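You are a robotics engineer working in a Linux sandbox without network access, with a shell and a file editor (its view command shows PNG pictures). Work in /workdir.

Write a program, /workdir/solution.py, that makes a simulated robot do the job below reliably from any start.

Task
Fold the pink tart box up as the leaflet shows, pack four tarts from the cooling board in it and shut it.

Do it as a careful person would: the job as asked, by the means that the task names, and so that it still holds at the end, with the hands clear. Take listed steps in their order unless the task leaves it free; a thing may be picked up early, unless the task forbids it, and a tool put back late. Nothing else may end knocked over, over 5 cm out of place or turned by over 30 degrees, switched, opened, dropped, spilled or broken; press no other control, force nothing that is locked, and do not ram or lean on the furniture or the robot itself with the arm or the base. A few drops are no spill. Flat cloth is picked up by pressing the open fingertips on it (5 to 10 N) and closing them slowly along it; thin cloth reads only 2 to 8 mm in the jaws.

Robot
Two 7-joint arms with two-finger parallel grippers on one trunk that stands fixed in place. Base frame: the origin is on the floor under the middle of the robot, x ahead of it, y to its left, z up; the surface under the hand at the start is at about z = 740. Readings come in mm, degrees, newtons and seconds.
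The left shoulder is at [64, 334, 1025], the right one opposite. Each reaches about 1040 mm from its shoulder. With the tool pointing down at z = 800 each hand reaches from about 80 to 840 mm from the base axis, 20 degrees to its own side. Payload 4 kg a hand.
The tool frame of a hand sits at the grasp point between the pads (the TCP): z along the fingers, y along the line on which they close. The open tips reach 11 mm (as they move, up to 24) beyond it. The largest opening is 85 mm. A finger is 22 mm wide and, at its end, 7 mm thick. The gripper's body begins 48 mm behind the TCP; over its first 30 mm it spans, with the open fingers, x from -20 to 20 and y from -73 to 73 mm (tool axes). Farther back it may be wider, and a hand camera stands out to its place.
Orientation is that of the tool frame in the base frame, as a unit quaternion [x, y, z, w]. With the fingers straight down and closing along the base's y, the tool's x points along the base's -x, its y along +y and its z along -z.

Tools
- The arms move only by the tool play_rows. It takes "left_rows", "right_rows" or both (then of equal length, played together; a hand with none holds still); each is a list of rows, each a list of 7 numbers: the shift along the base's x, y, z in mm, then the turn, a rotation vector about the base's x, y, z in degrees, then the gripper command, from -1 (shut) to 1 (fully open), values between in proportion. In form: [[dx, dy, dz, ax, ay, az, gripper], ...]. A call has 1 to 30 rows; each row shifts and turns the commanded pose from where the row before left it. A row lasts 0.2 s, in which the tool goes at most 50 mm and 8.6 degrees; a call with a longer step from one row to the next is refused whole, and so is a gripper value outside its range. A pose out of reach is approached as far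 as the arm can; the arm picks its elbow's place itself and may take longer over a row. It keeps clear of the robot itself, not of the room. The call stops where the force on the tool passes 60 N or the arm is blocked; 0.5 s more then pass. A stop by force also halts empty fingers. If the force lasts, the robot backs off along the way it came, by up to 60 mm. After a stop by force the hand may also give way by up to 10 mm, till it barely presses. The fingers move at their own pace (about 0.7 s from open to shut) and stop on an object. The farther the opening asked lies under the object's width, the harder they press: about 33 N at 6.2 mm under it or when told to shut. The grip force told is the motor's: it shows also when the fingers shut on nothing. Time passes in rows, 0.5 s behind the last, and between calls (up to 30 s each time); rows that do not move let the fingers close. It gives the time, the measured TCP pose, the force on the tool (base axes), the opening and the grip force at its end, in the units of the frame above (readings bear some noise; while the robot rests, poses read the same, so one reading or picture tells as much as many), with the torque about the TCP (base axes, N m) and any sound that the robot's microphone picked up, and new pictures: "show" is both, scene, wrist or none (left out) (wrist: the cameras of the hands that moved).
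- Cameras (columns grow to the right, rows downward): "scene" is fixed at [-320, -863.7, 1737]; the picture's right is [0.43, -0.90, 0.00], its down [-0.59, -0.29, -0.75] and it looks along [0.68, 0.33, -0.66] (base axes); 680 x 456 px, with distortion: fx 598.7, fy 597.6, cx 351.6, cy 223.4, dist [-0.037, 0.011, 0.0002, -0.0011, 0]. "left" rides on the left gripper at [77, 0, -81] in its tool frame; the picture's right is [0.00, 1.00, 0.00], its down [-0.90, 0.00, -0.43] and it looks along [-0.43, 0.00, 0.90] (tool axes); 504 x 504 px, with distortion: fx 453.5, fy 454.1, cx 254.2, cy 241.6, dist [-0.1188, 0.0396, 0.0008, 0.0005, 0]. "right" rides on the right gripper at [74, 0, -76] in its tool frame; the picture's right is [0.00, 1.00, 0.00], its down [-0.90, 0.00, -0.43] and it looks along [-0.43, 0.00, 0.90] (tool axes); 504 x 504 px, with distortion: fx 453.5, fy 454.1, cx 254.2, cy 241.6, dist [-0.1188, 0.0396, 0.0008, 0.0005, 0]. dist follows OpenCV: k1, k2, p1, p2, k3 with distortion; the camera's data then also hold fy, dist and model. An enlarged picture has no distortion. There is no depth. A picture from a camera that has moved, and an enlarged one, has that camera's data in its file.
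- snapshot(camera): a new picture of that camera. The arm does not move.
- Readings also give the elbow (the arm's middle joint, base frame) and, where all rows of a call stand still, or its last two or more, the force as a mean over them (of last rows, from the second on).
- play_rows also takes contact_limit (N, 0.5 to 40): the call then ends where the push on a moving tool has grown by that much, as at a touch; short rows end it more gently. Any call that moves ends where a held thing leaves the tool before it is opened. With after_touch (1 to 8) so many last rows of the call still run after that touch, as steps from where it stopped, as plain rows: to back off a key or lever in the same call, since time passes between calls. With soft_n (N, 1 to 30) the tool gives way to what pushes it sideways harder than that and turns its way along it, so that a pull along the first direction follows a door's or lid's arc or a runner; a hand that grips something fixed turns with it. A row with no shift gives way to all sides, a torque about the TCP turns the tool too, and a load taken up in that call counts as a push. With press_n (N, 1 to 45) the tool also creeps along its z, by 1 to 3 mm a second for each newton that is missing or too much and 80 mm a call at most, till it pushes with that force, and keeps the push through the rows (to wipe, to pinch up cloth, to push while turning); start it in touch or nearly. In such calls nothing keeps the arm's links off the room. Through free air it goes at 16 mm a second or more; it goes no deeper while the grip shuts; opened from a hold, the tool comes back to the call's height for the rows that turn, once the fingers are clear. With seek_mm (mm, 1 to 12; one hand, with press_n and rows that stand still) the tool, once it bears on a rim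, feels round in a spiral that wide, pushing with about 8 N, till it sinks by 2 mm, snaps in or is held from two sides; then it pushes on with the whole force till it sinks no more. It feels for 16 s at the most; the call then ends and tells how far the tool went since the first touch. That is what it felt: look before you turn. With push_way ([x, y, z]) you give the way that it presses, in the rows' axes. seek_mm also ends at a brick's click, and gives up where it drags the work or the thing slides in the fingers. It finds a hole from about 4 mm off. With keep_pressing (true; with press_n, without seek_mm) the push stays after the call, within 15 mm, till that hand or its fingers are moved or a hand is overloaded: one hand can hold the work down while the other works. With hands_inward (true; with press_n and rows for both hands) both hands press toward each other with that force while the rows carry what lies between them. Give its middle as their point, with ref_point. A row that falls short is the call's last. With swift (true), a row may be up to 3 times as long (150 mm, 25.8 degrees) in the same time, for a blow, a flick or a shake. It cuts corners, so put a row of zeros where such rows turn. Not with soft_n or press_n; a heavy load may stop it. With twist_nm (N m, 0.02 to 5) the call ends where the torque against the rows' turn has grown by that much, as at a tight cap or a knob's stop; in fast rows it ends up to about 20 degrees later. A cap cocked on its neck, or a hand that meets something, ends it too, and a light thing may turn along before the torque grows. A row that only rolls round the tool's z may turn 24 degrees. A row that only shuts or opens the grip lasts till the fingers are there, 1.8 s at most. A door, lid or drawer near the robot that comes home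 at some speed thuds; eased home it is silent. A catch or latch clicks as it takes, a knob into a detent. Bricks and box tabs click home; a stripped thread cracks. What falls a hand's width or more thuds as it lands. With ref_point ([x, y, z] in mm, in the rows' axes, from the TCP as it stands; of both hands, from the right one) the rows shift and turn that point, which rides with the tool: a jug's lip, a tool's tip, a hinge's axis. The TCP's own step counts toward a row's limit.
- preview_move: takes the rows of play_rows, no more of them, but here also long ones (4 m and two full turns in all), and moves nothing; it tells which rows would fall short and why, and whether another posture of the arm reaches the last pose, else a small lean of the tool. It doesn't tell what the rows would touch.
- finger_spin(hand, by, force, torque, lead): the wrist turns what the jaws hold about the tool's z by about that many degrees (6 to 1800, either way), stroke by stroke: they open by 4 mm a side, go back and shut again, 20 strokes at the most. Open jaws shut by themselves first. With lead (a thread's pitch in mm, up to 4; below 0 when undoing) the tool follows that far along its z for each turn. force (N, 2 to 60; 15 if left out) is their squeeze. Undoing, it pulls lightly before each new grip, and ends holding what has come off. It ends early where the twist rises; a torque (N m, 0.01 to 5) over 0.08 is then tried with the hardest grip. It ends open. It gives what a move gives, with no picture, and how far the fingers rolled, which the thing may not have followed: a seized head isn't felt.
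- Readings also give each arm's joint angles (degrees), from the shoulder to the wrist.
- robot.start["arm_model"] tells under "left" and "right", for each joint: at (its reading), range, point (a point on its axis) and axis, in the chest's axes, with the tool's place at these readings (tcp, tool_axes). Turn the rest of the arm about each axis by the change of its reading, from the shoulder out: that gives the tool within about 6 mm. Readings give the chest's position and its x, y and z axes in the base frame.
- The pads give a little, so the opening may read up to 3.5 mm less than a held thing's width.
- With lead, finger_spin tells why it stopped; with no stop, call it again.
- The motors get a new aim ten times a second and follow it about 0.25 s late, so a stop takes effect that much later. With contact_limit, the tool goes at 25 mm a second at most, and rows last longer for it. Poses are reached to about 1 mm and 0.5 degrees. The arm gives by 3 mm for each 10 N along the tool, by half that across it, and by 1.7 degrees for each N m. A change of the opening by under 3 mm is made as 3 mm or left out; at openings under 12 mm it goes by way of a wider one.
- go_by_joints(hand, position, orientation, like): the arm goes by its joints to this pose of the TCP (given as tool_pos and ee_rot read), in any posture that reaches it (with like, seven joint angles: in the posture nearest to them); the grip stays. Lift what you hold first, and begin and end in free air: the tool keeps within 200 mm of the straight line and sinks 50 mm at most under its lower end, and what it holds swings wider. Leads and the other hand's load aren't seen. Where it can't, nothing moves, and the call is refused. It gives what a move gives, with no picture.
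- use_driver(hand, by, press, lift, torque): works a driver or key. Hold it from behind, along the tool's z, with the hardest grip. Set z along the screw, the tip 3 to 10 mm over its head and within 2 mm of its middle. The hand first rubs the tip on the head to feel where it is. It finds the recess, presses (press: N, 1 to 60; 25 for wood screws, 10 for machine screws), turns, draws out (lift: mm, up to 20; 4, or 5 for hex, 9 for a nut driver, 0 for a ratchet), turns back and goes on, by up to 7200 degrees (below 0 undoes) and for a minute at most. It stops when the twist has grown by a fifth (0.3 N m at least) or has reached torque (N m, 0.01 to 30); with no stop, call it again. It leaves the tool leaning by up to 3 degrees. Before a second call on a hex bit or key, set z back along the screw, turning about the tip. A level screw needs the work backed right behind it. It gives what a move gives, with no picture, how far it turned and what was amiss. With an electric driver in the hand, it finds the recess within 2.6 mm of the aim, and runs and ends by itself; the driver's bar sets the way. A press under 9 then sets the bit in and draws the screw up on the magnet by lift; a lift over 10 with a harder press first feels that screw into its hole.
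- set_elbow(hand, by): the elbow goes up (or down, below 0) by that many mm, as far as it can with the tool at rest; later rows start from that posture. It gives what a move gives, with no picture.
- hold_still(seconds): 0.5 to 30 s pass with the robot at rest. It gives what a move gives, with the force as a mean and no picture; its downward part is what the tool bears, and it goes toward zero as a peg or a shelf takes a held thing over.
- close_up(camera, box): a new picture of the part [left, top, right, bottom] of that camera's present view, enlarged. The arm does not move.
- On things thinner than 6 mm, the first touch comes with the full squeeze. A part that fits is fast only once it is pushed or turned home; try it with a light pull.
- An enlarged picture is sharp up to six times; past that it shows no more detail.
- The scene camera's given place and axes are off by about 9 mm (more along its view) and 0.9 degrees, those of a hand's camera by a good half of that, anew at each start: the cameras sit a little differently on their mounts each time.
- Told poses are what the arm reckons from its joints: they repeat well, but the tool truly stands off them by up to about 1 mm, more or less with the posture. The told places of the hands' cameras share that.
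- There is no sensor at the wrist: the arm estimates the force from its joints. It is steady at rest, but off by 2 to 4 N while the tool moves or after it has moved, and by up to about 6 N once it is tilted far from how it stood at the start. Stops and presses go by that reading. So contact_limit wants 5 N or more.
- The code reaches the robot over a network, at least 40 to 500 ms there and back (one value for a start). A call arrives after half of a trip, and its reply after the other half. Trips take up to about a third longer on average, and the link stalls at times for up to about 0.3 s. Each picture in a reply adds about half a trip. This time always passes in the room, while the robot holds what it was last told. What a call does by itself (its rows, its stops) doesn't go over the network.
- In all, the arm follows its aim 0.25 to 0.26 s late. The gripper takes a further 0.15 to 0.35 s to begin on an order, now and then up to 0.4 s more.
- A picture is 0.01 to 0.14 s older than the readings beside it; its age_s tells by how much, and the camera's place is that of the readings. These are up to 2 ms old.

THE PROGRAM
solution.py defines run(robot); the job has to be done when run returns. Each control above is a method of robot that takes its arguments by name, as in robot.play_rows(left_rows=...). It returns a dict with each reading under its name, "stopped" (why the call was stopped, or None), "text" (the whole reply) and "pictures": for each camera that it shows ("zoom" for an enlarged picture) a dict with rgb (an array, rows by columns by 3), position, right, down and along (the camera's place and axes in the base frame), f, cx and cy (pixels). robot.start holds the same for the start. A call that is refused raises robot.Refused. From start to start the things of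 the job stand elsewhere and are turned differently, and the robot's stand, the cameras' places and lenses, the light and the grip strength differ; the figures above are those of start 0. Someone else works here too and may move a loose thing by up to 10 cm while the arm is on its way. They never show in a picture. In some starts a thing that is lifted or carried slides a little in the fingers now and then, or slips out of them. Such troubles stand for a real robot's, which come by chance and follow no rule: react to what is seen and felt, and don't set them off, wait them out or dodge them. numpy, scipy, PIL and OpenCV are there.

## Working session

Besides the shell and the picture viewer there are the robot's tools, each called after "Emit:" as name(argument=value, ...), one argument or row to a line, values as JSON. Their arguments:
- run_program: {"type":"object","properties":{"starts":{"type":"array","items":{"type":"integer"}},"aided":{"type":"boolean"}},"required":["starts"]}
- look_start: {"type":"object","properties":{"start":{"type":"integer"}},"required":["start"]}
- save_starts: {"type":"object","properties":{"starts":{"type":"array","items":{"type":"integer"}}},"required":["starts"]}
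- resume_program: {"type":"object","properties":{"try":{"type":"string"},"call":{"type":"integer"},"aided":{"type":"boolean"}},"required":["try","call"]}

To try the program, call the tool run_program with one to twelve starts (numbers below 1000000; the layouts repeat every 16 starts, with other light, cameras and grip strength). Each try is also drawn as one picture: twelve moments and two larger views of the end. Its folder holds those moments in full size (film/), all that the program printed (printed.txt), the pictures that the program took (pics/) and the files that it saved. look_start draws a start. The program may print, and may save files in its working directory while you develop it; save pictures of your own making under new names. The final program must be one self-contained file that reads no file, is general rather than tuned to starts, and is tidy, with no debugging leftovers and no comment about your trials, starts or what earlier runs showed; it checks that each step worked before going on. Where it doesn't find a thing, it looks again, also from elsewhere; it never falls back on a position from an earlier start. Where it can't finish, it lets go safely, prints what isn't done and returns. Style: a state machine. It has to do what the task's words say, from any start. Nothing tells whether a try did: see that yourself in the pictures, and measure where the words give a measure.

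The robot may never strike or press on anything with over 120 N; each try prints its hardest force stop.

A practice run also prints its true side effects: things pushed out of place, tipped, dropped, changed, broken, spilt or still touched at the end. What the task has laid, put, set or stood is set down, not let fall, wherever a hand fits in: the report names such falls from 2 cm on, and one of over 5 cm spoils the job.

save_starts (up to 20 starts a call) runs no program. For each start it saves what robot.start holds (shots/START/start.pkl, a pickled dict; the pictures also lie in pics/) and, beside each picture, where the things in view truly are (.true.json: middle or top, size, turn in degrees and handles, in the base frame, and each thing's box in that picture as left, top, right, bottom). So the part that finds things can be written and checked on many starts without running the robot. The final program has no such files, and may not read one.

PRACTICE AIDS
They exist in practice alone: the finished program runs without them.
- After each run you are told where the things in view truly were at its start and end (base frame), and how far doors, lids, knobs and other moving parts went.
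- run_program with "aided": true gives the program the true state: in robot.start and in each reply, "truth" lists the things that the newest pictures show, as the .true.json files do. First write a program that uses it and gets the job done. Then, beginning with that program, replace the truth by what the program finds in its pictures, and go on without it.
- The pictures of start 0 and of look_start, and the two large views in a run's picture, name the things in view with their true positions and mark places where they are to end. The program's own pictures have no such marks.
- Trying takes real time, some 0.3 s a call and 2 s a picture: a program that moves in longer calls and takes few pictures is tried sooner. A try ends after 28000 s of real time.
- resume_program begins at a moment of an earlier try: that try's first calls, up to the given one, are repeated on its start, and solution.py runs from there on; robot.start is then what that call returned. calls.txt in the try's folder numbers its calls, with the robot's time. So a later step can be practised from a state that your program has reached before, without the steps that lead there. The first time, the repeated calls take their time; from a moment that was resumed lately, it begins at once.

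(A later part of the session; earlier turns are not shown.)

```bash
cd /workdir && cat src/d_push.py && cat devrun.py && cat dry.py && cat clear.py && cat lg.py ed.py
```

```text
# --------------------------------------------------------------------------------- pushing

OVERHANG_EDGE = 40.0
Push = namedtuple('Push', 'start direction length axes result')


class Pusher:
    """Plans fingertip pushes that bring the box to where its right side overhangs the table.

    Places are (x, y, yaw in radians) of the box's friction centre in the table's frame. The
    fingertip is taken to stick to the card, and the table's friction to resist turning as if it
    acted at the radius of gyration.
    """

    CENTRE, GYRATION = 55j, 135.0
    RUN_UP, STEP, STEPS = 12.0, 3.0, 40

    def __init__(self, sight, table, arm):
        self.table, self.arm = table, arm
        middle = table.frame.from_base(sight.box.to_base((0, self.CENTRE.imag, 0)))
        self.place = complex(*middle[:2]), np.radians(wrap(sight.box.yaw - table.frame.yaw))
        points = sight.card.edge_points(Card.placements(sight.state), np.arange(len(sight.card.owner)))[0]
        hull = cv2.convexHull(sight.box.from_base(points)[:, :2].astype(np.float32))[:, 0]
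        hull = hull[:, 0] + 1j * hull[:, 1] - self.CENTRE
        run = np.r_[0, np.cumsum(np.abs(np.roll(hull, -1) - hull))]
        self.rim = np.interp(np.arange(0, run[-1], 30), run, np.r_[hull, hull[0]])
        self.handles = self.list_handles(sight.state)
        self.goal = self.choose_goal(complex(*table.frame.from_base(arm.other_shoulder)[:2]))

    def choose_goal(self, shoulder):
        """A place along the edge with room round the box, not too near the other arm's shoulder."""
        shifts = np.arange(-150, 151, 5)
        middles = (self.place[0].imag + shifts) * 1j - OVERHANG_EDGE
        room = np.minimum(self.room(middles[:, None] + self.rim).min(1), 25)
        distance = np.minimum(np.abs(middles - self.CENTRE - shoulder), 570)
        return middles[(room + 0.5 * distance - 0.1 * np.abs(shifts)).argmax()].imag

    @staticmethod
    def list_handles(state):
        """Where the box can be pushed as it is folded now: point, inward direction and height."""
        handles = []
        for side, sign in (('left', -1), ('right', 1)):
            if state[side + ' side'] < 20:
                handles += [(sign * 119 + 1j * y, -sign, 0) for y in (-100, -55, -15, 20, 55, 95)]
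            else:
                x = 78 + 44 * max(cos_sin(state[side + ' side'])[0], 0)
                handles += [(sign * x + 1j * y, -sign, 44) for y in (-60, -20, 20, 60)]
            if state['back wall'] < 10:
                flat = state[side + ' wing'] < 20
                handles += [(sign * (107 if flat else 74) + 1j * y, -sign, 0 if flat else 35)
                            for y in (185, 242)]
        if state['front wall'] < 10:
            handles += [(x - 175j, 1j, 0) for x in (-42, 42)] + [(-172.5j, 1j, 0)]
        elif state['inner wall'] > 70:
            handles += [(x - 83j, 1j, 44) for x in (-50, 0, 50)]
        if state['back wall'] < 10 and state['flap'] < 20:
            handles += [(x + 313j, -1j, 0) for x in (-35, 35)]
        return handles

    def room(self, points):
        return self.table.room_at(np.stack([points.real, points.imag, 0 * points.real], -1))

    def miss(self, middle, yaw):
        astray = np.maximum(np.abs(middle.imag - self.goal) - 8, 0)
        return np.sqrt((middle.real + OVERHANG_EDGE) ** 2 + (160 * yaw) ** 2 + (0.7 * astray) ** 2)

    def outcomes(self, middle, yaw, points, normals, directions, step):
        """Places after each step of each push from each place, and which of them are safe."""
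        spin = np.exp(1j * yaw)[:, None]
        way, first = directions * spin, middle[:, None] + self.rim * spin
        landing = middle[:, None] + points * spin - way * (self.RUN_UP + 11)
        safe = self.room(landing) > np.where(points.imag > 80, 70, 17)
        first_room = self.room(first).min(1)[:, None] - 1.5
        deepest = np.minimum(first.real.min(1), -190)[:, None] - 12
        middle, yaw, start = middle[:, None], yaw[:, None], yaw[:, None]
        track = []
        for pushed in np.arange(step, self.STEP * self.STEPS + 1, step):
            least_room = np.minimum(first_room, 5 + 0.2 * pushed)
            lever = points * np.exp(1j * yaw)
            inertia, moment = self.GYRATION ** 2 + np.abs(lever) ** 2, lever.conj() * way
            slide = (self.GYRATION ** 2 * way + moment.real * lever) / inertia
            middle, yaw = middle + slide * step, yaw + moment.imag / inertia * step
            rim = middle[..., None] + self.rim * np.exp(1j * yaw)[..., None]
            safe = (safe & (np.abs(np.angle(slide / normals / np.exp(1j * yaw))) < np.radians(40))
                    & (np.abs(yaw - start) < np.radians(25)) & (rim.real.min(-1) > deepest)
                    & ((middle.real < -25) | (slide.real < 0)) & (self.room(rim).min(-1) > least_room)
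                    & ((landing.real < -20) | ((middle + lever).real > 18)))
            track.append((middle, yaw, safe))
        return (np.stack(part, -1) for part in zip(*track))

    def tool_for(self, point, direction):
        """Axes with which the arm can make this push, or None. Behind the box the tool leans
        forward, to keep the camera off what stands there."""
        ends = [vec(spot.real, spot.imag, 0) for spot in (point - 25 * direction, point + 40 * direction)]
        ahead = np.degrees(np.angle(direction))
        trailing = abs(wrap(ahead - self.arm.homeward(self.table.frame, ends[0]))) < 90
        for tilt in (0, 15, 25, 35)[int(direction.real > 0.5):3 + int(trailing)]:
            axes = tool(tilt, ahead, ahead + 180 * trailing)
            poses = [Pose(end - lowest_point(axes) + UP * z, axes) for end in ends for z in (0, 60)]
            if self.arm.strain(self.table.frame, poses) == 0:
                return axes
        return None

    def plan(self):
        """The first of the two pushes that together come nearest to the goal."""
        middle, yaw = self.place
        spin, options = np.exp(1j * yaw), []
        for (point, normal, height), slant in itertools.product(self.handles, (-25, 0, 25)):
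            point, direction = point - self.CENTRE, normal * np.exp(1j * np.radians(slant))
            axes = self.tool_for(middle + point * spin, direction * spin)
            if axes is not None:
                options.append((point, normal, direction, height, axes, abs(slant)))
        if not options:
            raise Failure('the box is out of reach')
        *pushes, heights, tools, slants = (np.array(part) for part in zip(*options))
        middles, yaws, safe = (part[0] for part in self.outcomes(
            np.array([middle]), np.array([yaw]), *pushes, self.STEP))
        misses = np.where(safe, self.miss(middles, yaws), np.inf)
        costs = misses.copy()
        which, when = np.nonzero(safe & (np.arange(self.STEPS) % 4 == 3))
        if len(which):
            *places, fine = self.outcomes(middles[which, when], yaws[which, when], *pushes, 2 * self.STEP)
            later = np.where(fine, self.miss(*places), np.inf).min((1, 2))
            costs[which, when] = np.minimum(costs[which, when], later + 4 + 0.12 * misses[which, when])
        costs += 0.03 * slants[:, None]
        best, steps = np.unravel_index(costs.argmin(), costs.shape)
        if not safe[best, steps]:
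            raise Failure('no push is free')
        point, _, direction, height, axes, _ = options[best]
        slant = np.angle(direction / options[best][1])
        front = 11 * (axes[2, 2] < -0.999) + max(height, 2) * np.hypot(*axes[:2, 2]) / -axes[2, 2]
        start = middle + (point - direction * (self.RUN_UP + front + 8 * abs(np.tan(slant)))) * spin
        origin = middles[best, steps] - self.CENTRE * np.exp(1j * yaws[best, steps])
        return Push(vec(start.real, start.imag, 0), heading(np.degrees(np.angle(direction * spin))),
                    self.RUN_UP + (steps + 1) * self.STEP, axes,
                    (vec(origin.real, origin.imag, 0), np.degrees(yaws[best, steps])))
import sys,pickle,time,traceback,json
sys.path.insert(0,'/workdir')
import dv
from core import *
import core,clear
TN={'flap':'lid flap','left wing':'left lid wing','right wing':'right lid wing'}
SH={'front wall':'FW','wall top':'WT','inner wall':'IW','back wall':'BW','lid':'LID','flap':'FL','left side':'LS','right side':'RS','left back ear':'LBE','right back ear':'RBE','left front ear':'LFE','right front ear':'RFE','left wing':'LW','right wing':'RW'}
SPLIT=set()
class Done(BaseException): pass
class Proxy:
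    def __init__(s,robot,n=0,start=None):
        s.r=robot;s.n=n;s.Refused=robot.Refused;s.start={**(start or {}),**robot.start};s.truth={};s.tarts=[];s.job=None
        s.f=open('log.txt','a');s.take(robot.start);s.clock=s.start['clock']
    def take(s,r):
        for t in r.get('truth') or []: s.truth[t['name']]=t
        ts=[t for t in r.get('truth') or [] if t['name']=='tart']
        if ts: s.tarts=ts
    def log(s,*a):
        print(*a,file=s.f,flush=True)
    def tbox(s):
        t=s.truth.get('pink tart box')
        return t and Frame((*t['centre'][:2],740),t['yaw'])
    def tang(s,n): return s.truth.get('pink tart box '+TN.get(n,n),{}).get('now')
    def angles(s):
        return ' '.join(f'{SH[n]}{s.tang(n):.0f}' for n in HINGES if s.tang(n) is not None and abs(s.tang(n))>1.5)
    def __getattr__(s,name):
        def call(**k):
            fr=sys._getframe(1);names=[]
            while fr and len(names)<3:
                if fr.f_code.co_filename.endswith(('core.py','solution.py')) and fr.f_code.co_name not in('move','note','step','run','picture'): names.append(f'{fr.f_code.co_name}:{fr.f_lineno}')
                fr=fr.f_back
            if name=='play_rows' and len(k)==1 and names[0].split(':')[0] in SPLIT and len(next(iter(k.values())))>4:
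                (key,rows),=k.items()
                for i in range(0,len(rows),2):
                    r=call(**{key:rows[i:i+2]});s.job.readings.update(r)
                    if r['stopped']: break
                return r
            t0=time.time()
            try: r=getattr(s.r,name)(**k)
            except s.Refused as e:
                s.log('REFUSED',name,names,e);raise
            t1=time.process_time();s.n+=1;s.take(r);s.clock=r.get('clock',s.clock)
            line=f'{s.n} t{s.clock:.0f} {"<".join(names)}'
            if name=='snapshot': line+=' snap '+k['camera']
            B=s.job.box
            if name=='preview_move':
                if 'fall short' in r['text']: s.log(line,'PREVIEW',r['text'][:230].replace('\n',' '))
                return r
            for h in('left','right'):
                if h+'_rows' in k or k.get('hand')==h or (name=='hold_still' and np.linalg.norm(r[h+'_force'])>5):
                    p=vec(*r[h+'_tool_pos']);R=Rotation.from_quat(r[h+'_ee_rot']).as_matrix()
                    line+=f' {h[0].upper()}{len(k.get(h+"_rows",[]))} tip{np.round(B.from_base(p+R[:,2]*tip_length(min(r[h+"_width"],85))),1).tolist()} F{np.round(vec(*r[h+"_force"])@B.axes,1).tolist()} w{r[h+"_width"]}g{r[h+"_finger_force"]} j7={"/".join("%.0f"%a for a in r[h+"_joint angles"])},el{r[h+"_elbow"][2]-740:.0f}'
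            T=s.tbox()
            if T: line+=f' | box{np.round(B.from_base(T.origin)[:2],1).tolist()} {wrap(T.yaw-B.yaw):.1f} {s.angles()}'
            if name=='play_rows': line+=''.join(' ~'+x for x in clear.report(s.start,s.job.readings,r,k))
            if name=='play_rows' and names[0].startswith('travel') and T:
                g=clear.card_gap({**s.job.state,**{n:s.tang(n) for n in HINGES if s.tang(n) is not None and 0}},s.job.readings,r,k)
                if g[0]<14: line+=' ~CARD %.0f row%d %s %s'%g
            if r.get('stopped'): line+=' STOP '+r['stopped'][:160]
            line+=''.join(' !'+l[:220] for l in r.get('text','').splitlines() if 'heard' in l or 'out of reach' in l)
            s.log(line)
            return r
        return call
class Dev(Job):
    stop_at=None;quiet=False
    def errs(s):
        p=s.robot;T=p.tbox()
        if not T: return ' '.join(f'{SH[n]}{s.state[n]:.0f}' for n in HINGES if abs(s.state[n])>1.5)
        return f'err{np.round(s.box.from_base(T.origin),1).tolist()} {wrap(T.yaw-s.box.yaw):.1f} '+' '.join(f'{SH[n]}{s.state[n]:.0f}/{p.tang(n) if p.tang(n) is None else round(p.tang(n))}' for n in HINGES if abs(s.state[n]-(p.tang(n) or 0))>2.5)
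    def picture(s,camera):
        v=super().picture(camera)
        p=s.robot
        pickle.dump(dict(camera=camera,picture=v.picture,hidden=[c for a in (s.left,s.right) for c in a.outline(whole=a.side!=camera)],state=dict(s.state),truth=dict(p.truth),tarts=p.tarts),open(f'view_{p.n:04d}.pkl','wb'))
        return v
    def __init__(s,robot):
        super().__init__(robot);inner=s.sight.track
        def track(view):
            scans=s.sight.unsure
            pickle.dump((dict(s.state),scans),open(f'scan_{robot.n:04d}.pkl','wb'))
            t=time.process_time();ok=inner(view)
            s.robot.log('   track',ok,f'{s.sight.share:.2f} {time.process_time()-t:.1f}s',s.errs(),'| est',' '.join(f'{SH[n]}{s.state[n]:.0f}' for r in scans for n in r))
            return ok
        s.sight.track=track
    def dump(s,state):
        d={k:v for k,v in s.__dict__.items() if k not in('robot','left','right','readings','sight','carrier') and not callable(v)}
        d['arms']={a.side:{k:v for k,v in a.__dict__.items() if k not in('robot','readings')} for a in(s.left,s.right)}
        d['unsure']=s.sight.unsure;d['carrier']=s.carrier and s.carrier.side;d['readings']={k:v for k,v in s.readings.items() if k!='pictures'};d['next']=state;d['truth']=s.robot.truth
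        pickle.dump(d,open(f'state_{s.robot.n:04d}.pkl','wb'))
    def load(s,d):
        d=dict(d)
        for side,a in d.pop('arms').items(): getattr(s,side).__dict__.update(a)
        s.state.update(d.pop('state'));s.sight.unsure=d.pop('unsure',());c=d.pop('carrier');s.carrier=c and getattr(s,c);d.pop('readings');s.robot.truth={**d.pop('truth'),**s.robot.truth}
        n=d.pop('next');s.__dict__.update({k:v for k,v in d.items() if k not in('stop_at','quiet')});return n
    def step(s,state):
        s.dump(state)
        edge='' if s.table is None else f'edge {s.edge_at(-130):.0f},{s.edge_at(130):.0f}'
        line=f'== c{s.robot.n} t{s.robot.clock:.0f} {state} {s.errs()} {edge} | {s.robot.angles()}'
        s.robot.log(line)
        if not s.quiet: print(line[3:])
        if state==s.stop_at: raise Done
        try: return super().step(state)
        except Failure as e:
            s.robot.log('FAILURE',state,e)
            if s.quiet: print(f'c{s.robot.n}',end=' ')
            raise
def go(robot,resume=None,stop_at=None,state=None,quiet=False,patch=None):
    if resume:
        import glob
        d=pickle.load(open(glob.glob(f'/workdir/runs/{resume[0]}*/state_{resume[1]:04d}.pkl')[0],'rb'))
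        p=Proxy(robot,resume[1],d['readings']);j=Dev(p);first=j.load(d)
    else:
        p=Proxy(robot);j=Dev(p);first='find_box'
    p.job=j;j.stop_at=stop_at;j.quiet=quiet
    if patch: patch(j)
    t=time.time()
    try: j.run(state or first)
    except Done: pass
    except Exception: print(traceback.format_exc()[-900:])
    print(f'end c{p.n} t{p.clock:.0f} real {time.time()-t:.0f}s',j.errs(),'|',p.angles())
# offline dry run: strain and hand clearance for a range of shoulder places
from dv import *
import core,clear,collections
D=pickle.load(open('shots/0/start.pkl','rb'))
VERB=len(sys.argv)>1
class Fake:
    class Refused(Exception): pass
    def __init__(s): s.start={k:v for k,v in D.items() if k!='pictures'};s.r={k:v for k,v in s.start.items()};s.rep=collections.defaultdict(lambda:[999,0,999,999,0,999]);s.job=None
    def out(s): return {**s.r,'text':'heard: click, click','stopped':None}
    def play_rows(s,**k):
        fr=sys._getframe(1);names=[]
        while fr:
            if fr.f_code.co_filename.endswith('core.py') and fr.f_code.co_name not in('move','step','run','fold','approach'):
                names.append(fr.f_code.co_name+(':'+fr.f_locals['name'] if isinstance(fr.f_locals.get('name'),str) else ''))
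            fr=fr.f_back
        key='/'.join(names[::-1][:2])
        for h,o in(('left','right'),('right','left')):
            if h+'_rows' not in k: continue
            arm=getattr(s.job,h)
            Q=lambda h:(vec(*s.r[h+'_tool_pos']),Rotation.from_quat(s.r[h+'_ee_rot']).as_matrix())
            other=clear.place(clear.hand_pts(s.r[o+'_width']),*Q(o));pos,ax=Q(h);R=s.rep[key+' '+h[0]]
            if names[0]=='travel':
                g=clear.card_gap(s.job.state,s.r,{h+'_width':(k[h+'_rows'][-1][6]+1)*42.6},k);R[5]=min(R[5],g[0])
                if g[0]<12 and VERB: print('   card',key,h,g)
            for row in k[h+'_rows']:
                pos=pos+row[:3];ax=turn(row[3:6])@ax;w=(row[6]+1)*42.6
                wr=pos-ax[:,2]*WRIST;d=np.linalg.norm(wr-arm.shoulder)
                R[0]=min(R[0],d);R[1]=max(R[1],d);R[2]=min(R[2],clear.gap(clear.place(clear.hand_pts(w),pos,ax),other)[0]);R[3]=min(R[3],np.linalg.norm((wr-arm.other_shoulder)[:2]))
            if w<3 and names[0]=='shut_lid' and h=='left': w=9
            s.r[h+'_tool_pos']=pos.tolist();s.r[h+'_ee_rot']=Rotation.from_matrix(ax).as_quat().tolist();s.r[h+'_width']=w
            s.job.readings.update(s.r);q=min(arm.postures(),key=lambda a:np.abs(a[[4,6]]).max());s.r[h+'_joint angles']=q.tolist();R[4]=max(R[4],abs(q[5]))
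        return s.out()
    def hold_still(s,**k): return s.out()
    set_elbow=go_by_joints=hold_still
    def preview_move(s,**k): return {'text':''}
class Dry(Job):
    def picture(s,c): return None
    def touch_table(s,f,pose): s.right.move(f,[pose]);return 0
    def edge_at(s,y): return 40
def one(yaw,d,sft):
    f=Fake();j=Dry(f);f.job=j;B=Frame((0,0,740),yaw);o=j.left.shoulder-B.axes@vec(d,sft,0)
    j.state.update(x=o[0],y=o[1],yaw=yaw);j.sight.track=lambda v:True;j.table=1
    j.stand_aside();j.park(j.right);j.park(j.left);f.rep.clear()
    inner=Arm.move
    st='fold_right_side'
    while st!='check_box':
        if st=='fold_left_side': j.state.update({n:-30 for n in HINGES if 'ear' in n})
        if st in('fold_left_side','fold_lid'):
            lb=j.lift_by_edge
            j.lift_by_edge=lambda r,n,a,p:(Job.lift_by_edge(j,r,n,a,p),Job.lift_by_edge(j,r,n,20,p))
        st=j.step(st)
    j.state.update({'back wall':36,'lid':0});j.park(j.left);j.shut_lid();j.park(j.right);j.look(j.left,0)
    return f.rep
if __name__=='__main__':
    np.set_printoptions(precision=0)
    for name,cases in(('diag',[(135,727,-120),(135,727,-200),(135,844,-120),(135,844,-200)]),('square',[(180,481,-300)])):
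        reps=[one(*c) for c in cases];print(name)
        for k in reps[0]:
            A=np.array([r[k] for r in reps if k in r]);v=[A[:,0].min(),A[:,1].max(),A[:,2].min(),A[:,3].min(),A[:,4].max(),A[:,5].min()]
            if v[0]<262 or v[1]>712 or v[2]<22 or v[3]<140 or v[4]>108 or v[5]<14: print('  ',k,'span %.0f..%.0f hands %.0f column %.0f j6 %.0f card %.0f'%tuple(v))
# dev only: rough clearance between the arms
from core import *
def hand_pts(w):
    S=[];h=w/2;tip=tip_length(min(w,85))
    for back in np.arange(4,90,6):
        outer=np.interp(back,(0,37,51,88),(8+h,13+h,30+h*.8,62+h*.26))
        for y in np.arange(outer-7,max(h,0)-1 if back<60 else -1,-9):
            for s in(-1,1):
                for x in((-5,5) if back<45 else(-12,12)): S.append((x,s*y,tip-back,7))
    for z in np.arange(-85,-310,-25): S.append((0,0,z,40 if z>-160 else 44))
    S+=[(75,0,-78,18),(55,0,-90,14),(60,0,-175,22),(-48,10,-85,13),(-48,-10,-85,13),(-48,10,-115,13),(-48,-10,-115,13)]
    return np.array(S,float)
def links(start,side,q):
    m=start['arm_model'][side];P=np.array(m['point'],float);A=np.array(m['axis'],float)
    for i in range(7):
        R=turn(A[i]*(q[i]-m['at'][i]));P[i+1:]=(P[i+1:]-P[i])@R.T+P[i];A[i+1:]=A[i+1:]@R.T
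    P=P+start['chest position'];S=[]
    for a,b,r in((0,1,47),(1,3,46),(3,5,42)):
        S+=[(*(P[a]+(P[b]-P[a])*t),r) for t in np.linspace(0,1,12)]
    return np.array(S)
def place(H,pos,ax): return np.c_[H[:,:3]@ax.T+pos,H[:,3]]
def gap(A,B):
    D=np.linalg.norm(A[:,None,:3]-B[None,:,:3],axis=2)-A[:,None,3]-B[None,:,3]
    i,j=np.unravel_index(D.argmin(),D.shape);return D[i,j],i,j
def report(start,before,after,k):
    out=[];Q=lambda r,h:(vec(*r[h+'_tool_pos']),Rotation.from_quat(r[h+'_ee_rot']).as_matrix())
    H={h:hand_pts(after[h+'_width']) for h in('left','right')}
    for h,o in(('left','right'),('right','left')):
        if h+'_rows' not in k: continue
        other=place(H[o],*Q(after,o));pos,ax=Q(before,h);best=(999,)
        for n,row in enumerate(k[h+'_rows']):
            pos=pos+row[:3];ax=turn(row[3:6])@ax
            g,i,j=gap(place(H[h],pos,ax),other)
            if g<best[0]: best=(g,n,H[h][i,:3].round().astype(int).tolist(),H[o][j,:3].round().astype(int).tolist())
        if best[0]<14: out.append('HANDS %.0f row%d %s %s'%best)
        La={s:links(start,s,after[s+'_joint angles']) for s in H};Ha={s:place(H[s],*Q(after,s)) for s in H}
        g=min(gap(La[h],La[o])[0],gap(La[h],Ha[o])[0],gap(Ha[h],La[o])[0])
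        if g<50: out.append('ARMS %.0f'%g)
    return out
from scipy.spatial import cKDTree
_C=Card()
_g=np.array([(x,y,1.5) for x in np.arange(-122,123,4.) for y in np.arange(-178,315,4.)]);_l=_C.label_at(_g)
_P=np.vstack([_g[_l>0],_C.points*(1,1,0)+(0,0,1.5)]);_O=np.r_[_l[_l>0]-1,_C.owner].astype(int)
def card_gap(state,before,after,k):
    "least gap between the moving hand and the card model along the rows"
    ax,sh=Card.placements(state);T=cKDTree(np.einsum('nij,nj->ni',ax[_O],_P)+sh[_O]);best=(999,)
    for h in('left','right'):
        if h+'_rows' not in k: continue
        pos,R=vec(*before[h+'_tool_pos']),Rotation.from_quat(before[h+'_ee_rot']).as_matrix();Hs=[hand_pts(before[h+'_width']),hand_pts(after[h+'_width'])]
        for n,row in enumerate(k[h+'_rows']):
            for _ in range(4):
                pos=pos+np.array(row[:3])/4;R=turn(np.array(row[3:6])/4)@R
                for H in Hs:
                    Q=place(H,pos,R);d,i=T.query(Q[:,:3]);d=d-Q[:,3]-1.5;j=d.argmin()
                    if d[j]<best[0]: best=(d[j],n,list(PANELS)[_O[i[j]]],H[j,:3].round().astype(int).tolist())
    return best
import sys,glob,re
run=sys.argv[1];a=int(sys.argv[2]) if len(sys.argv)>2 else 0;b=int(sys.argv[3]) if len(sys.argv)>3 else 9999
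full=len(sys.argv)>4
last={};n=0
for l in open(glob.glob(f'/workdir/runs/{run}*/log.txt')[0]):
    l=l.rstrip().replace(', ',',')
    m=re.match(r'(?:== c)?(\d+) ',l)
    if m: n=int(m.group(1))
    if '| ' in l and 'track' not in l:
        h,t=l.split('| ',1) if l.count('| ') else (l,'')
        toks=t.split(' ');out=[]
        for k in toks:
            m2=re.fullmatch(r'([A-Z]{2,3})(-?\d+)',k)
            if m2:
                if last.get(m2.group(1))!=m2.group(2): out.append(k)
                last[m2.group(1)]=m2.group(2)
            else: out.append(k)
        l=h+'|'+' '.join(out)
    l=re.sub(r'^(\d+) t\d+ ([^ <]+)(<[^ <]+)?(<[^ ]+)?',lambda m:m.group(1)+' '+m.group(2)+(m.group(3) or '').split(':')[0],l)
    l=re.sub(r' j7=\S+','',l) if not full else l
    if a<=n<=b and (full or not('snap' in l or ('travel' in l and 'STOP' not in l and '!' not in l and '~' not in l))): print(l[:300 if '~' in l or '!' in l or 'PREV' in l else 190])
class Ed:
    def __init__(s,f): s.f='/workdir/src/'+f; s.s=open(s.f).read()
    def __enter__(s): return s
    def __exit__(s,t,*a):
        if t is None: open(s.f,'w').write(s.s)
    def rep(s,a,b):
        assert a in s.s,a
        s.s=s.s.replace(a,b)
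    def between(s,a,b,new):
        i=s.s.index(a);j=s.s.index(b,i+1) if b else len(s.s)
        s.s=s.s[:i]+new+s.s[j:]
```

```bash
cd /workdir && cat src/b_sight.py
```

```text
class Card:
    """The blank as hinged slabs: pink on both faces and not pink on the cut edges."""

    CELL, CORNER, SHAPE = 0.25, vec(-130, -185), (2040, 1040)

    def __init__(self):
        self.labels = np.zeros(self.SHAPE, np.uint8)
        rows = []
        for index, panel in enumerate(PANELS.values()):
            cells = np.round((panel.outline - self.CORNER) / self.CELL - 0.5).astype(np.int32)
            cv2.fillPoly(self.labels, [cells], index + 1)
            for a, b in zip(panel.outline, np.roll(panel.outline, -1, 0)):
                count = int(np.linalg.norm(b - a) / 4.5)
                rows += [(index, *(a + (b - a) * (k + 0.5) / count), z, *unit(b - a), 0)
                         for k in range(count) for z in (0, CARD)]
        rows = np.array(rows)
        self.owner, self.points, self.tangents = rows[:, 0].astype(int), rows[:, 1:4], rows[:, 4:]

    @staticmethod
    def placements(state):
        """Turn and shift that take each panel from the flat blank to its place."""
        placed = {}
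        for name, panel in PANELS.items():
            if panel.parent is None:
                placed[name] = turn(UP * state['yaw']), vec(state['x'], state['y'], state['z'])
            else:
                axes, shift = placed[panel.parent]
                fold = turn(vec(panel.out[1], -panel.out[0], 0) * state[name])
                placed[name] = axes @ fold, shift + axes @ (panel.hinge - fold @ panel.hinge)
        return tuple(np.array(part) for part in zip(*placed.values()))

    def edge_points(self, placements, chosen):
        axes, shifts = (part[self.owner[chosen]] for part in placements)
        return (np.einsum('nij,nj->ni', axes, self.points[chosen]) + shifts,
                np.einsum('nij,nj->ni', axes, self.tangents[chosen]))

    def label_at(self, points):
        cells = np.clip((points[:, :2] - self.CORNER) / self.CELL, 0, vec(*self.SHAPE[::-1]) - 1)
        return self.labels[cells[:, 1].astype(int), cells[:, 0].astype(int)]

    def cast(self, placements, eye, targets):
        """Whether each ray from the eye meets pink first, and how far off it meets card."""
        rays = targets - eye
        rays /= np.linalg.norm(rays, axis=1, keepdims=True)
        pink, depth = np.zeros(len(rays), bool), np.full(len(rays), np.inf)
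        for label, (axes, shift) in enumerate(zip(*placements), 1):
            start, way = (eye - shift) @ axes, rays @ axes
            near = CARD if start[2] > CARD / 2 else 0.0
            entered = None
            for z in np.linspace(near, CARD - near, 4):
                along = (z - start[2]) / np.where(np.abs(way[:, 2]) < 1e-6, 1e-6, way[:, 2])
                found = self.label_at(start + way * along[:, None])
                entered = found > 0 if entered is None else entered
                hit = (found == label) & (along > 0) & (along < depth)
                pink[hit], depth[hit] = entered[hit], along[hit]
        return pink, depth

    def contours(self, placements, view, chosen):
        """Those of the chosen edge points that part pink from the rest in a view: their indices,
        their pixels and the picture directions that point out of the pink."""
        points, tangents = self.edge_points(placements, chosen)
        sight = points - view.eye
        across = np.cross(tangents, sight)
        across *= 0.8 / (np.linalg.norm(across, axis=1, keepdims=True) + 1e-9)
        pink, depth = (part.reshape(2, -1) for part in self.cast(
            placements, view.eye, np.vstack([points - across, points + across])))
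        pixels = view.project(points)
        keep = ((pink[0] != pink[1]) & (view.sample(view.clear, pixels) > 0.99)
                & (depth.min(0) > np.linalg.norm(sight, axis=1) - 8))
        ahead = view.project(points + tangents) - pixels
        normals = ahead[:, ::-1] * (1, -1) / (np.linalg.norm(ahead, axis=1, keepdims=True) + 1e-9)
        side = ((view.project(points + across) - pixels) * normals).sum(1)
        normals *= (np.sign(side) * np.where(pink[0], 1, -1))[:, None]
        return chosen[keep], pixels[keep], normals[keep]


# --------------------------------------------------------------------------------- seeing

OFF_PICTURE = -9999.0


class View:
    """One picture, its camera and how pink each pixel is."""

    def __init__(self, camera, picture, hidden=()):
        self.camera, self.picture = camera, picture
        self.told_axes = np.array([picture[key] for key in ('right', 'down', 'along')], float).T
        self.eye, self.axes = vec(*picture['position']), self.told_axes
        self.rgb = cv2.GaussianBlur(np.asarray(picture['rgb'], np.float32), (0, 0), 0.7)
        red, green, blue = cv2.split(self.rgb)
        total = red + green + blue + 30
        tint = (red + blue - 2 * green) / total
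        counts, steps = np.histogram(tint[total > 150], 24, (-0.06, 0.045))
        neutral = float(steps[np.convolve(counts, (1, 2, 1), 'same').argmax()] + 0.002)
        self.pinkness = (tint - neutral) * total
        self.pink = np.clip((tint - neutral - 0.02) / 0.05, 0, 1)
        self.clear = np.zeros(total.shape, np.float32)
        self.clear[4:-4, 4:-4] = 1
        for corners in hidden:
            pixels = self.project(corners, 25)
            if (pixels != OFF_PICTURE).all():
                cv2.fillConvexPoly(self.clear, cv2.convexHull(np.round(pixels).astype(np.int32)), 0)
        self.evidence = (2 * self.pink - 1) * self.clear

    def mount(self, state):
        """Take in the camera's offsets from its told place."""
        offsets = [state.get((self.camera, k), 0) for k in range(6)]
        self.eye = self.picture['position'] + self.told_axes @ offsets[:3]
        self.axes = self.told_axes @ turn(offsets[3:])

    def project(self, points, widest=1.0):
        local = (points - self.eye) @ self.axes
        flat = local[..., :2] / np.maximum(local[..., 2:], 1e-3)
        x, y = flat[..., 0], flat[..., 1]
        k1, k2, p1, p2, k3 = self.picture.get('dist', np.zeros(5))
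        r2 = np.minimum(x * x + y * y, 1.0)
        scale = 1 + r2 * (k1 + r2 * (k2 + r2 * k3))
        u = x * scale + 2 * p1 * x * y + p2 * (r2 + 2 * x * x)
        v = y * scale + 2 * p2 * x * y + p1 * (r2 + 2 * y * y)
        pixels = np.stack([self.picture['f'] * u + self.picture['cx'],
                           self.picture.get('fy', self.picture['f']) * v + self.picture['cy']], -1)
        return np.where((x * x + y * y < widest)[..., None], pixels, OFF_PICTURE)

    @staticmethod
    def sample(image, pixels):
        """The image's values at these pixels, zero outside it."""
        if pixels.size == 0:
            return np.zeros(pixels.shape[:-1] + image.shape[2:])
        grid = pixels.astype(np.float32)
        values = cv2.remap(image, grid if grid.ndim == 3 else grid[None], None, cv2.INTER_LINEAR)
        return values if grid.ndim == 3 else values[0]


def level_grid(frame, xs, ys, z=0.0):
    """Base frame points of a level grid; its rows run along the frame's x."""
    x, y = np.meshgrid(xs, ys)
    return frame.to_base(np.stack([x, y, np.full(x.shape, float(z))], -1))


class Sight:
    """What is known of the box's place, its fold angles and the cameras' mounts. Each entry of
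    unsure gives ranges of angles for hinges that have to be searched for together."""

    def __init__(self, table_height):
        self.card = Card()
        self.state = {'x': 0.0, 'y': 0.0, 'z': table_height, 'yaw': 0.0,
                      **{name: 0.0 for name in HINGES}}
        self.unsure = ()

    @property
    def box(self):
        return Frame([self.state[key] for key in 'xyz'], self.state['yaw'])

    def measure(self, view, reach, panels=tuple(PANELS)):
        """Pair the model's contours with the steps in pinkness up to reach pixels away."""
        view.mount(self.state)
        wanted = np.array([name in panels for name in PANELS])[self.card.owner]
        chosen, pixels, normals = self.card.contours(
            Card.placements(self.state), view, np.flatnonzero(wanted))
        offsets = np.arange(-reach - 1.5, reach + 1.6, 0.5)
        line = pixels[:, None] + normals[:, None] * offsets[:, None]
        amount, share = view.sample(view.pinkness, line), view.sample(view.pink, line)
        drop, offsets = amount[:, :-4] - amount[:, 4:], offsets[2:-2]
        merit = ((share[:, :-4] - share[:, 4:] + drop / 60)
                 * np.exp(-0.5 * (offsets / (0.8 * reach)) ** 2))
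        best = offsets[merit.argmax(1)][:, None]
        weights = np.maximum(drop, 0) ** 2 * (np.abs(offsets - best) <= 1.5) + 1e-9
        shift = (weights * offsets).sum(1) / weights.sum(1)
        found = merit.max(1, initial=0) > 0.3
        return chosen[found], (pixels + normals * shift[:, None])[found], normals[found], len(found)

    def misfit(self, state, views, pairs):
        placements, parts = Card.placements(state), []
        for view, (chosen, pixels, normals, _) in zip(views, pairs):
            view.mount(state)
            points = self.card.edge_points(placements, chosen)[0]
            parts.append(((view.project(points) - pixels) * normals).sum(1))
        return np.concatenate(parts)

    def fit(self, views, spreads, reaches=(10, 6, 3, 2)):
        """Adjust the named parts of the state, each held to its present value by its spread.
        Returns for each view the share of the model's contour that is found in place."""
        names = list(spreads)
        prior = np.array([self.state.setdefault(name, 0.0) for name in names])
        stiffness = np.array([spreads[name] for name in names], float) ** -2
        for reach in reaches:
            pairs = [self.measure(view, reach) for view in views]
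            errors = self.misfit(self.state, views, pairs)
            slopes = np.stack([
                self.misfit({**self.state, name: self.state[name] + 0.01}, views, pairs) - errors
                for name in names], 1) / 0.01
            now, step = np.array([self.state[name] for name in names]), np.zeros(len(names))
            for _ in range(6):
                weighted = slopes.T * 0.2 / (1 + ((errors + slopes @ step) * 4 / reach) ** 2)
                step = np.linalg.solve(weighted @ slopes + np.diag(stiffness),
                                       stiffness * (prior - now) - weighted @ errors)
            self.state.update(zip(names, now + step))
        return [float((np.abs(self.misfit(self.state, [view], [pair])) < 1.5).sum()
                      / max(pair[3], 40)) for view, pair in zip(views, pairs)]

    def cover(self, view):
        """By how many pixels the pink outweighs the rest within the model's outline."""
        inside = np.zeros(view.clear.shape, np.uint8)
        for panel, axes, shift in zip(PANELS.values(), *Card.placements(self.state)):
            pixels = view.project(panel.outline @ axes.T[:2] + axes[:, 2] * CARD / 2 + shift, 25)
            if (pixels != OFF_PICTURE).all():
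                cv2.fillPoly(inside, [np.round(pixels).astype(np.int32)], 1)
        return float(view.evidence[inside > 0].sum())

    def scan(self, view, ranges):
        """Set these hinges to the angles, out of their ranges, that explain the picture best."""
        panels, expected = carried_by(ranges), tuple(self.state[name] for name in ranges)

        def merit(angles):
            self.state.update(zip(ranges, angles))
            pair = self.measure(view, 3, panels)
            close = np.exp(-0.5 * (self.misfit(self.state, [view], [pair]) / 2.5) ** 2).sum()
            return close - 0.4 * pair[3] + self.cover(view) / 150

        choices = [expected, *itertools.product(*ranges.values())]
        self.state.update(zip(ranges, max(choices, key=merit)))

    def locate(self, views, radius, turns):
        """Search round the present place for where the model's pink shape matches the pictures.
        Returns the share of that shape that was seen to match."""
        cell, box = 4.0, self.box
        near, wide = (np.arange(-count, count + 1) * cell for count in (92, 92 + int(radius / cell)))
        evidence, seen = 0, 0
        for view in views:
            view.mount(self.state)
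            pixels = view.project(level_grid(box, wide, wide, CARD))
            evidence += view.sample(view.evidence, pixels)
            seen += view.sample(view.clear, pixels)
        evidence = (evidence / np.maximum(seen, 1)).astype(np.float32)
        targets = level_grid(box, near, near, CARD).reshape(-1, 3)
        shape = self.card.cast(Card.placements(self.state), views[0].eye, targets)[0]
        shape = shape.reshape(len(near), -1).astype(np.float32)
        template = 2 * shape - cv2.dilate(shape, np.ones((15, 15)))
        results = []
        for angle in turns:
            turned = cv2.warpAffine(
                template, cv2.getRotationMatrix2D((92, 92), -float(angle), 1), template.shape)
            _, score, _, (i, j) = cv2.minMaxLoc(cv2.matchTemplate(evidence, turned, cv2.TM_CCORR))
            results.append((score, wide[i + 92], wide[j + 92], angle))
        score, x, y, angle = max(results)
        self.state['x'], self.state['y'], _ = box.to_base((x, y, 0))
        self.state['yaw'] = wrap(box.yaw + angle)
        return score / np.abs(template).sum()

    def track(self, view):
        """Bring the state up to a new picture, searching for the unsure hinges and, if the box is
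        not where it was, ever more widely for its place. Returns whether it was recognised."""
        place, before, results = {'x': 8, 'y': 8, 'yaw': 4}, dict(self.state), []
        for search in ('here', 'near', 'far'):
            self.state.update(before)
            if search == 'far':
                self.locate([view], 130, range(-40, 41, 3))
            if search != 'here':
                self.fit([view], place, (20, 12, 6, 3))
            for ranges in self.unsure:
                self.scan(view, ranges)
            folded = {name: 3 for name in HINGES if abs(self.state[name]) > 2}
            self.fit([view], {**place, **folded}, (8, 5, 3, 2))
            share = self.fit([view], place, (2,))[0]
            results.append((share - 0.03 * len(results), dict(self.state)))
            if share > 0.75:
                break
        self.share, state = max(results, key=lambda result: result[0])
        self.state.update(state if self.share > 0.4 else before)
        return self.share > 0.4


def colours(view, pixels):
    """Log brightness and two hues at these pixels."""
    red, green, blue = np.moveaxis(view.sample(view.rgb, pixels), -1, 0)
    total = red + green + blue + 30
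    return np.dstack([np.log(total), (red - green) / total, (green - blue) / total])


class Table:
    """The table's near edge and the free room on it, from several views of the flat blank.

    Only what lies in the table's plane stays in place from view to view. The frame has its origin
    on the edge and its x axis pointing off the table.
    """

    CELL = 2.0
    SPAN = np.arange(-500, 500.1, CELL)

    def __init__(self, sight, views):
        middle = sight.box.to_base((0, 55, 0))
        self.ground = Frame(middle, bearing(-middle))
        grid = level_grid(self.ground, self.SPAN, self.SPAN)
        card = sight.card.label_at(sight.box.from_base(grid).reshape(-1, 3)).reshape(grid.shape[:2])
        away = cv2.distanceTransform((card == 0).astype(np.uint8), cv2.DIST_L2, 5) * self.CELL
        pictures, valid = [], []
        for view in views:
            view.mount(sight.state)
            pixels = view.project(grid)
            pictures.append(colours(view, pixels))
            valid.append(cv2.erode(view.sample(view.clear, pixels), np.ones((5, 5))) > 0.99)
        pictures, valid = np.array(pictures), np.array(valid) & (away > 7)
        beside = valid & (away < 30)
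        pictures -= np.median(pictures[beside], 0)
        hue = np.linalg.norm(pictures[..., 1:], axis=-1)
        plain = np.exp(-(hue / 0.035) ** 2 - (pictures[..., 0] / 0.45) ** 2)
        plain = np.where(valid, plain, 0).sum(0) / np.maximum(valid.sum(0), 1)
        self.frame = self.find_edge(pictures, valid, plain)
        coloured = np.where(valid, hue > 0.06, True).all(0) & valid.any(0)
        coloured &= self.frame.from_base(grid)[..., 0] < -5
        coloured = cv2.morphologyEx(coloured.astype(np.uint8), cv2.MORPH_OPEN, np.ones((4, 4)))
        self.room = np.minimum(cv2.distanceTransform(1 - coloured, cv2.DIST_L2, 5) * self.CELL, 500)

    def find_edge(self, pictures, valid, plain):
        pictures = [cv2.GaussianBlur(picture * (1, 4, 4), (0, 0), 1.0) for picture in pictures]
        down, right = np.array([np.gradient(picture, axis=(0, 1)) for picture in pictures]).swapaxes(0, 1)
        steps = np.sqrt((down ** 2 + right ** 2).sum(-1))
        steps = np.where(valid, steps, np.inf).min(0)
        rows, columns = np.nonzero((valid.sum(0) >= 2) & (steps > 0.015))
        twice = ((right + 1j * down) ** 2).sum(-1)[:, rows, columns]
        facing = np.angle((twice / (np.abs(twice) + 1e-4) * valid[:, rows, columns]).sum(0)) / 2
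        inner = np.stack([columns - 5 * np.cos(facing), rows - 5 * np.sin(facing)], 1)
        strength = np.tanh(steps[rows, columns] / 0.06) * View.sample(plain.astype(np.float32), inner)
        points = np.stack([self.SPAN[columns], self.SPAN[rows]], 1)
        lines = []
        for angle in np.arange(-65, 65, 0.5):
            offsets = points @ cos_sin(angle)
            weights = strength * np.cos(facing - np.radians(angle)) ** 16 * (offsets > 15)
            votes = np.convolve(np.bincount(np.abs(offsets / 2).astype(int), weights, 3), (1, 2, 1), 'same')
            near = weights * steps[rows, columns] * (np.abs(offsets - 2 * votes.argmax() - 1) < 5)
            lines.append((votes.max(), angle, near))
        self.support, angle, weights = max(lines, key=lambda line: line[0], default=(0, 0, 0))
        if self.support < 60:
            raise Failure("the table's edge was not found")
        centre = np.average(points, 0, weights)
        normal = np.linalg.eigh(np.cov(points.T, aweights=weights))[1][:, 0]
        normal *= np.sign(normal @ cos_sin(angle))
        return Frame(self.ground.to_base((*centre, 0)), self.ground.yaw + bearing(normal))

    def room_at(self, points):
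        """Distance from points of the table's frame to the nearest thing on the table."""
        local = self.ground.from_base(self.frame.to_base(points))[..., :2]
        cells = np.clip(np.round((local - self.SPAN[0]) / self.CELL), 0, len(self.SPAN) - 1)
        return self.room[cells[..., 1].astype(int), cells[..., 0].astype(int)]


def find_tarts(view, centre, radius, cell=1.5):
    """Tarts, as (merit, middle of the top), whose tops lie at the height of centre and round it.
    A tart is a golden rim round red jam round a golden star."""
    span = np.arange(-radius - 30, radius + 30, cell)
    grid = level_grid(Frame(centre), span, span)
    pixels = view.project(grid)
    hues, clear = colours(view, pixels), view.sample(view.clear, pixels)
    red = np.clip((hues[..., 1] - hues[..., 2] - 0.14) / 0.1, 0, 1)
    gold = np.clip((hues[..., 2] - 0.07) / 0.06, 0, 1) * np.clip(hues[..., 1] / 0.05, 0, 1)
    offsets = np.arange(-int(32 / cell), int(32 / cell) + 1) * cell
    distance = np.hypot(*np.meshgrid(offsets, offsets))

    def ring(image, inner, outer):
        kernel = np.clip(np.minimum(distance - inner, outer - distance) / cell + 0.5, 0, 1)
        kernel /= kernel.sum()
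        return (cv2.filter2D(image * clear, -1, kernel)
                / np.maximum(cv2.filter2D(clear, -1, kernel), 0.7)).clip(0)

    merit = (ring(red, 14, 21) * ring(gold, 22.5, 25.5) * ring(gold, -1, 6)) ** (1 / 3)
    tarts = []
    while merit.max() > 0.45:
        top = grid[np.unravel_index(merit.argmax(), merit.shape)]
        apart = np.linalg.norm(grid - top, axis=-1)
        weights = np.maximum(merit - 0.9 * merit.max(), 0) * (apart < 10)
        tarts.append((merit.max(), (grid * weights[..., None]).sum((0, 1)) / weights.sum()))
        merit[apart < 40] = 0
    return tarts
```

```bash
cd /workdir && ls runs | tail -12
```

```text
056_start2
056_start7
057_start7
058_start7
059_start7
060_start15
061_start10
061_start15
061_start5
061_start6
061_start7
061_start8
```

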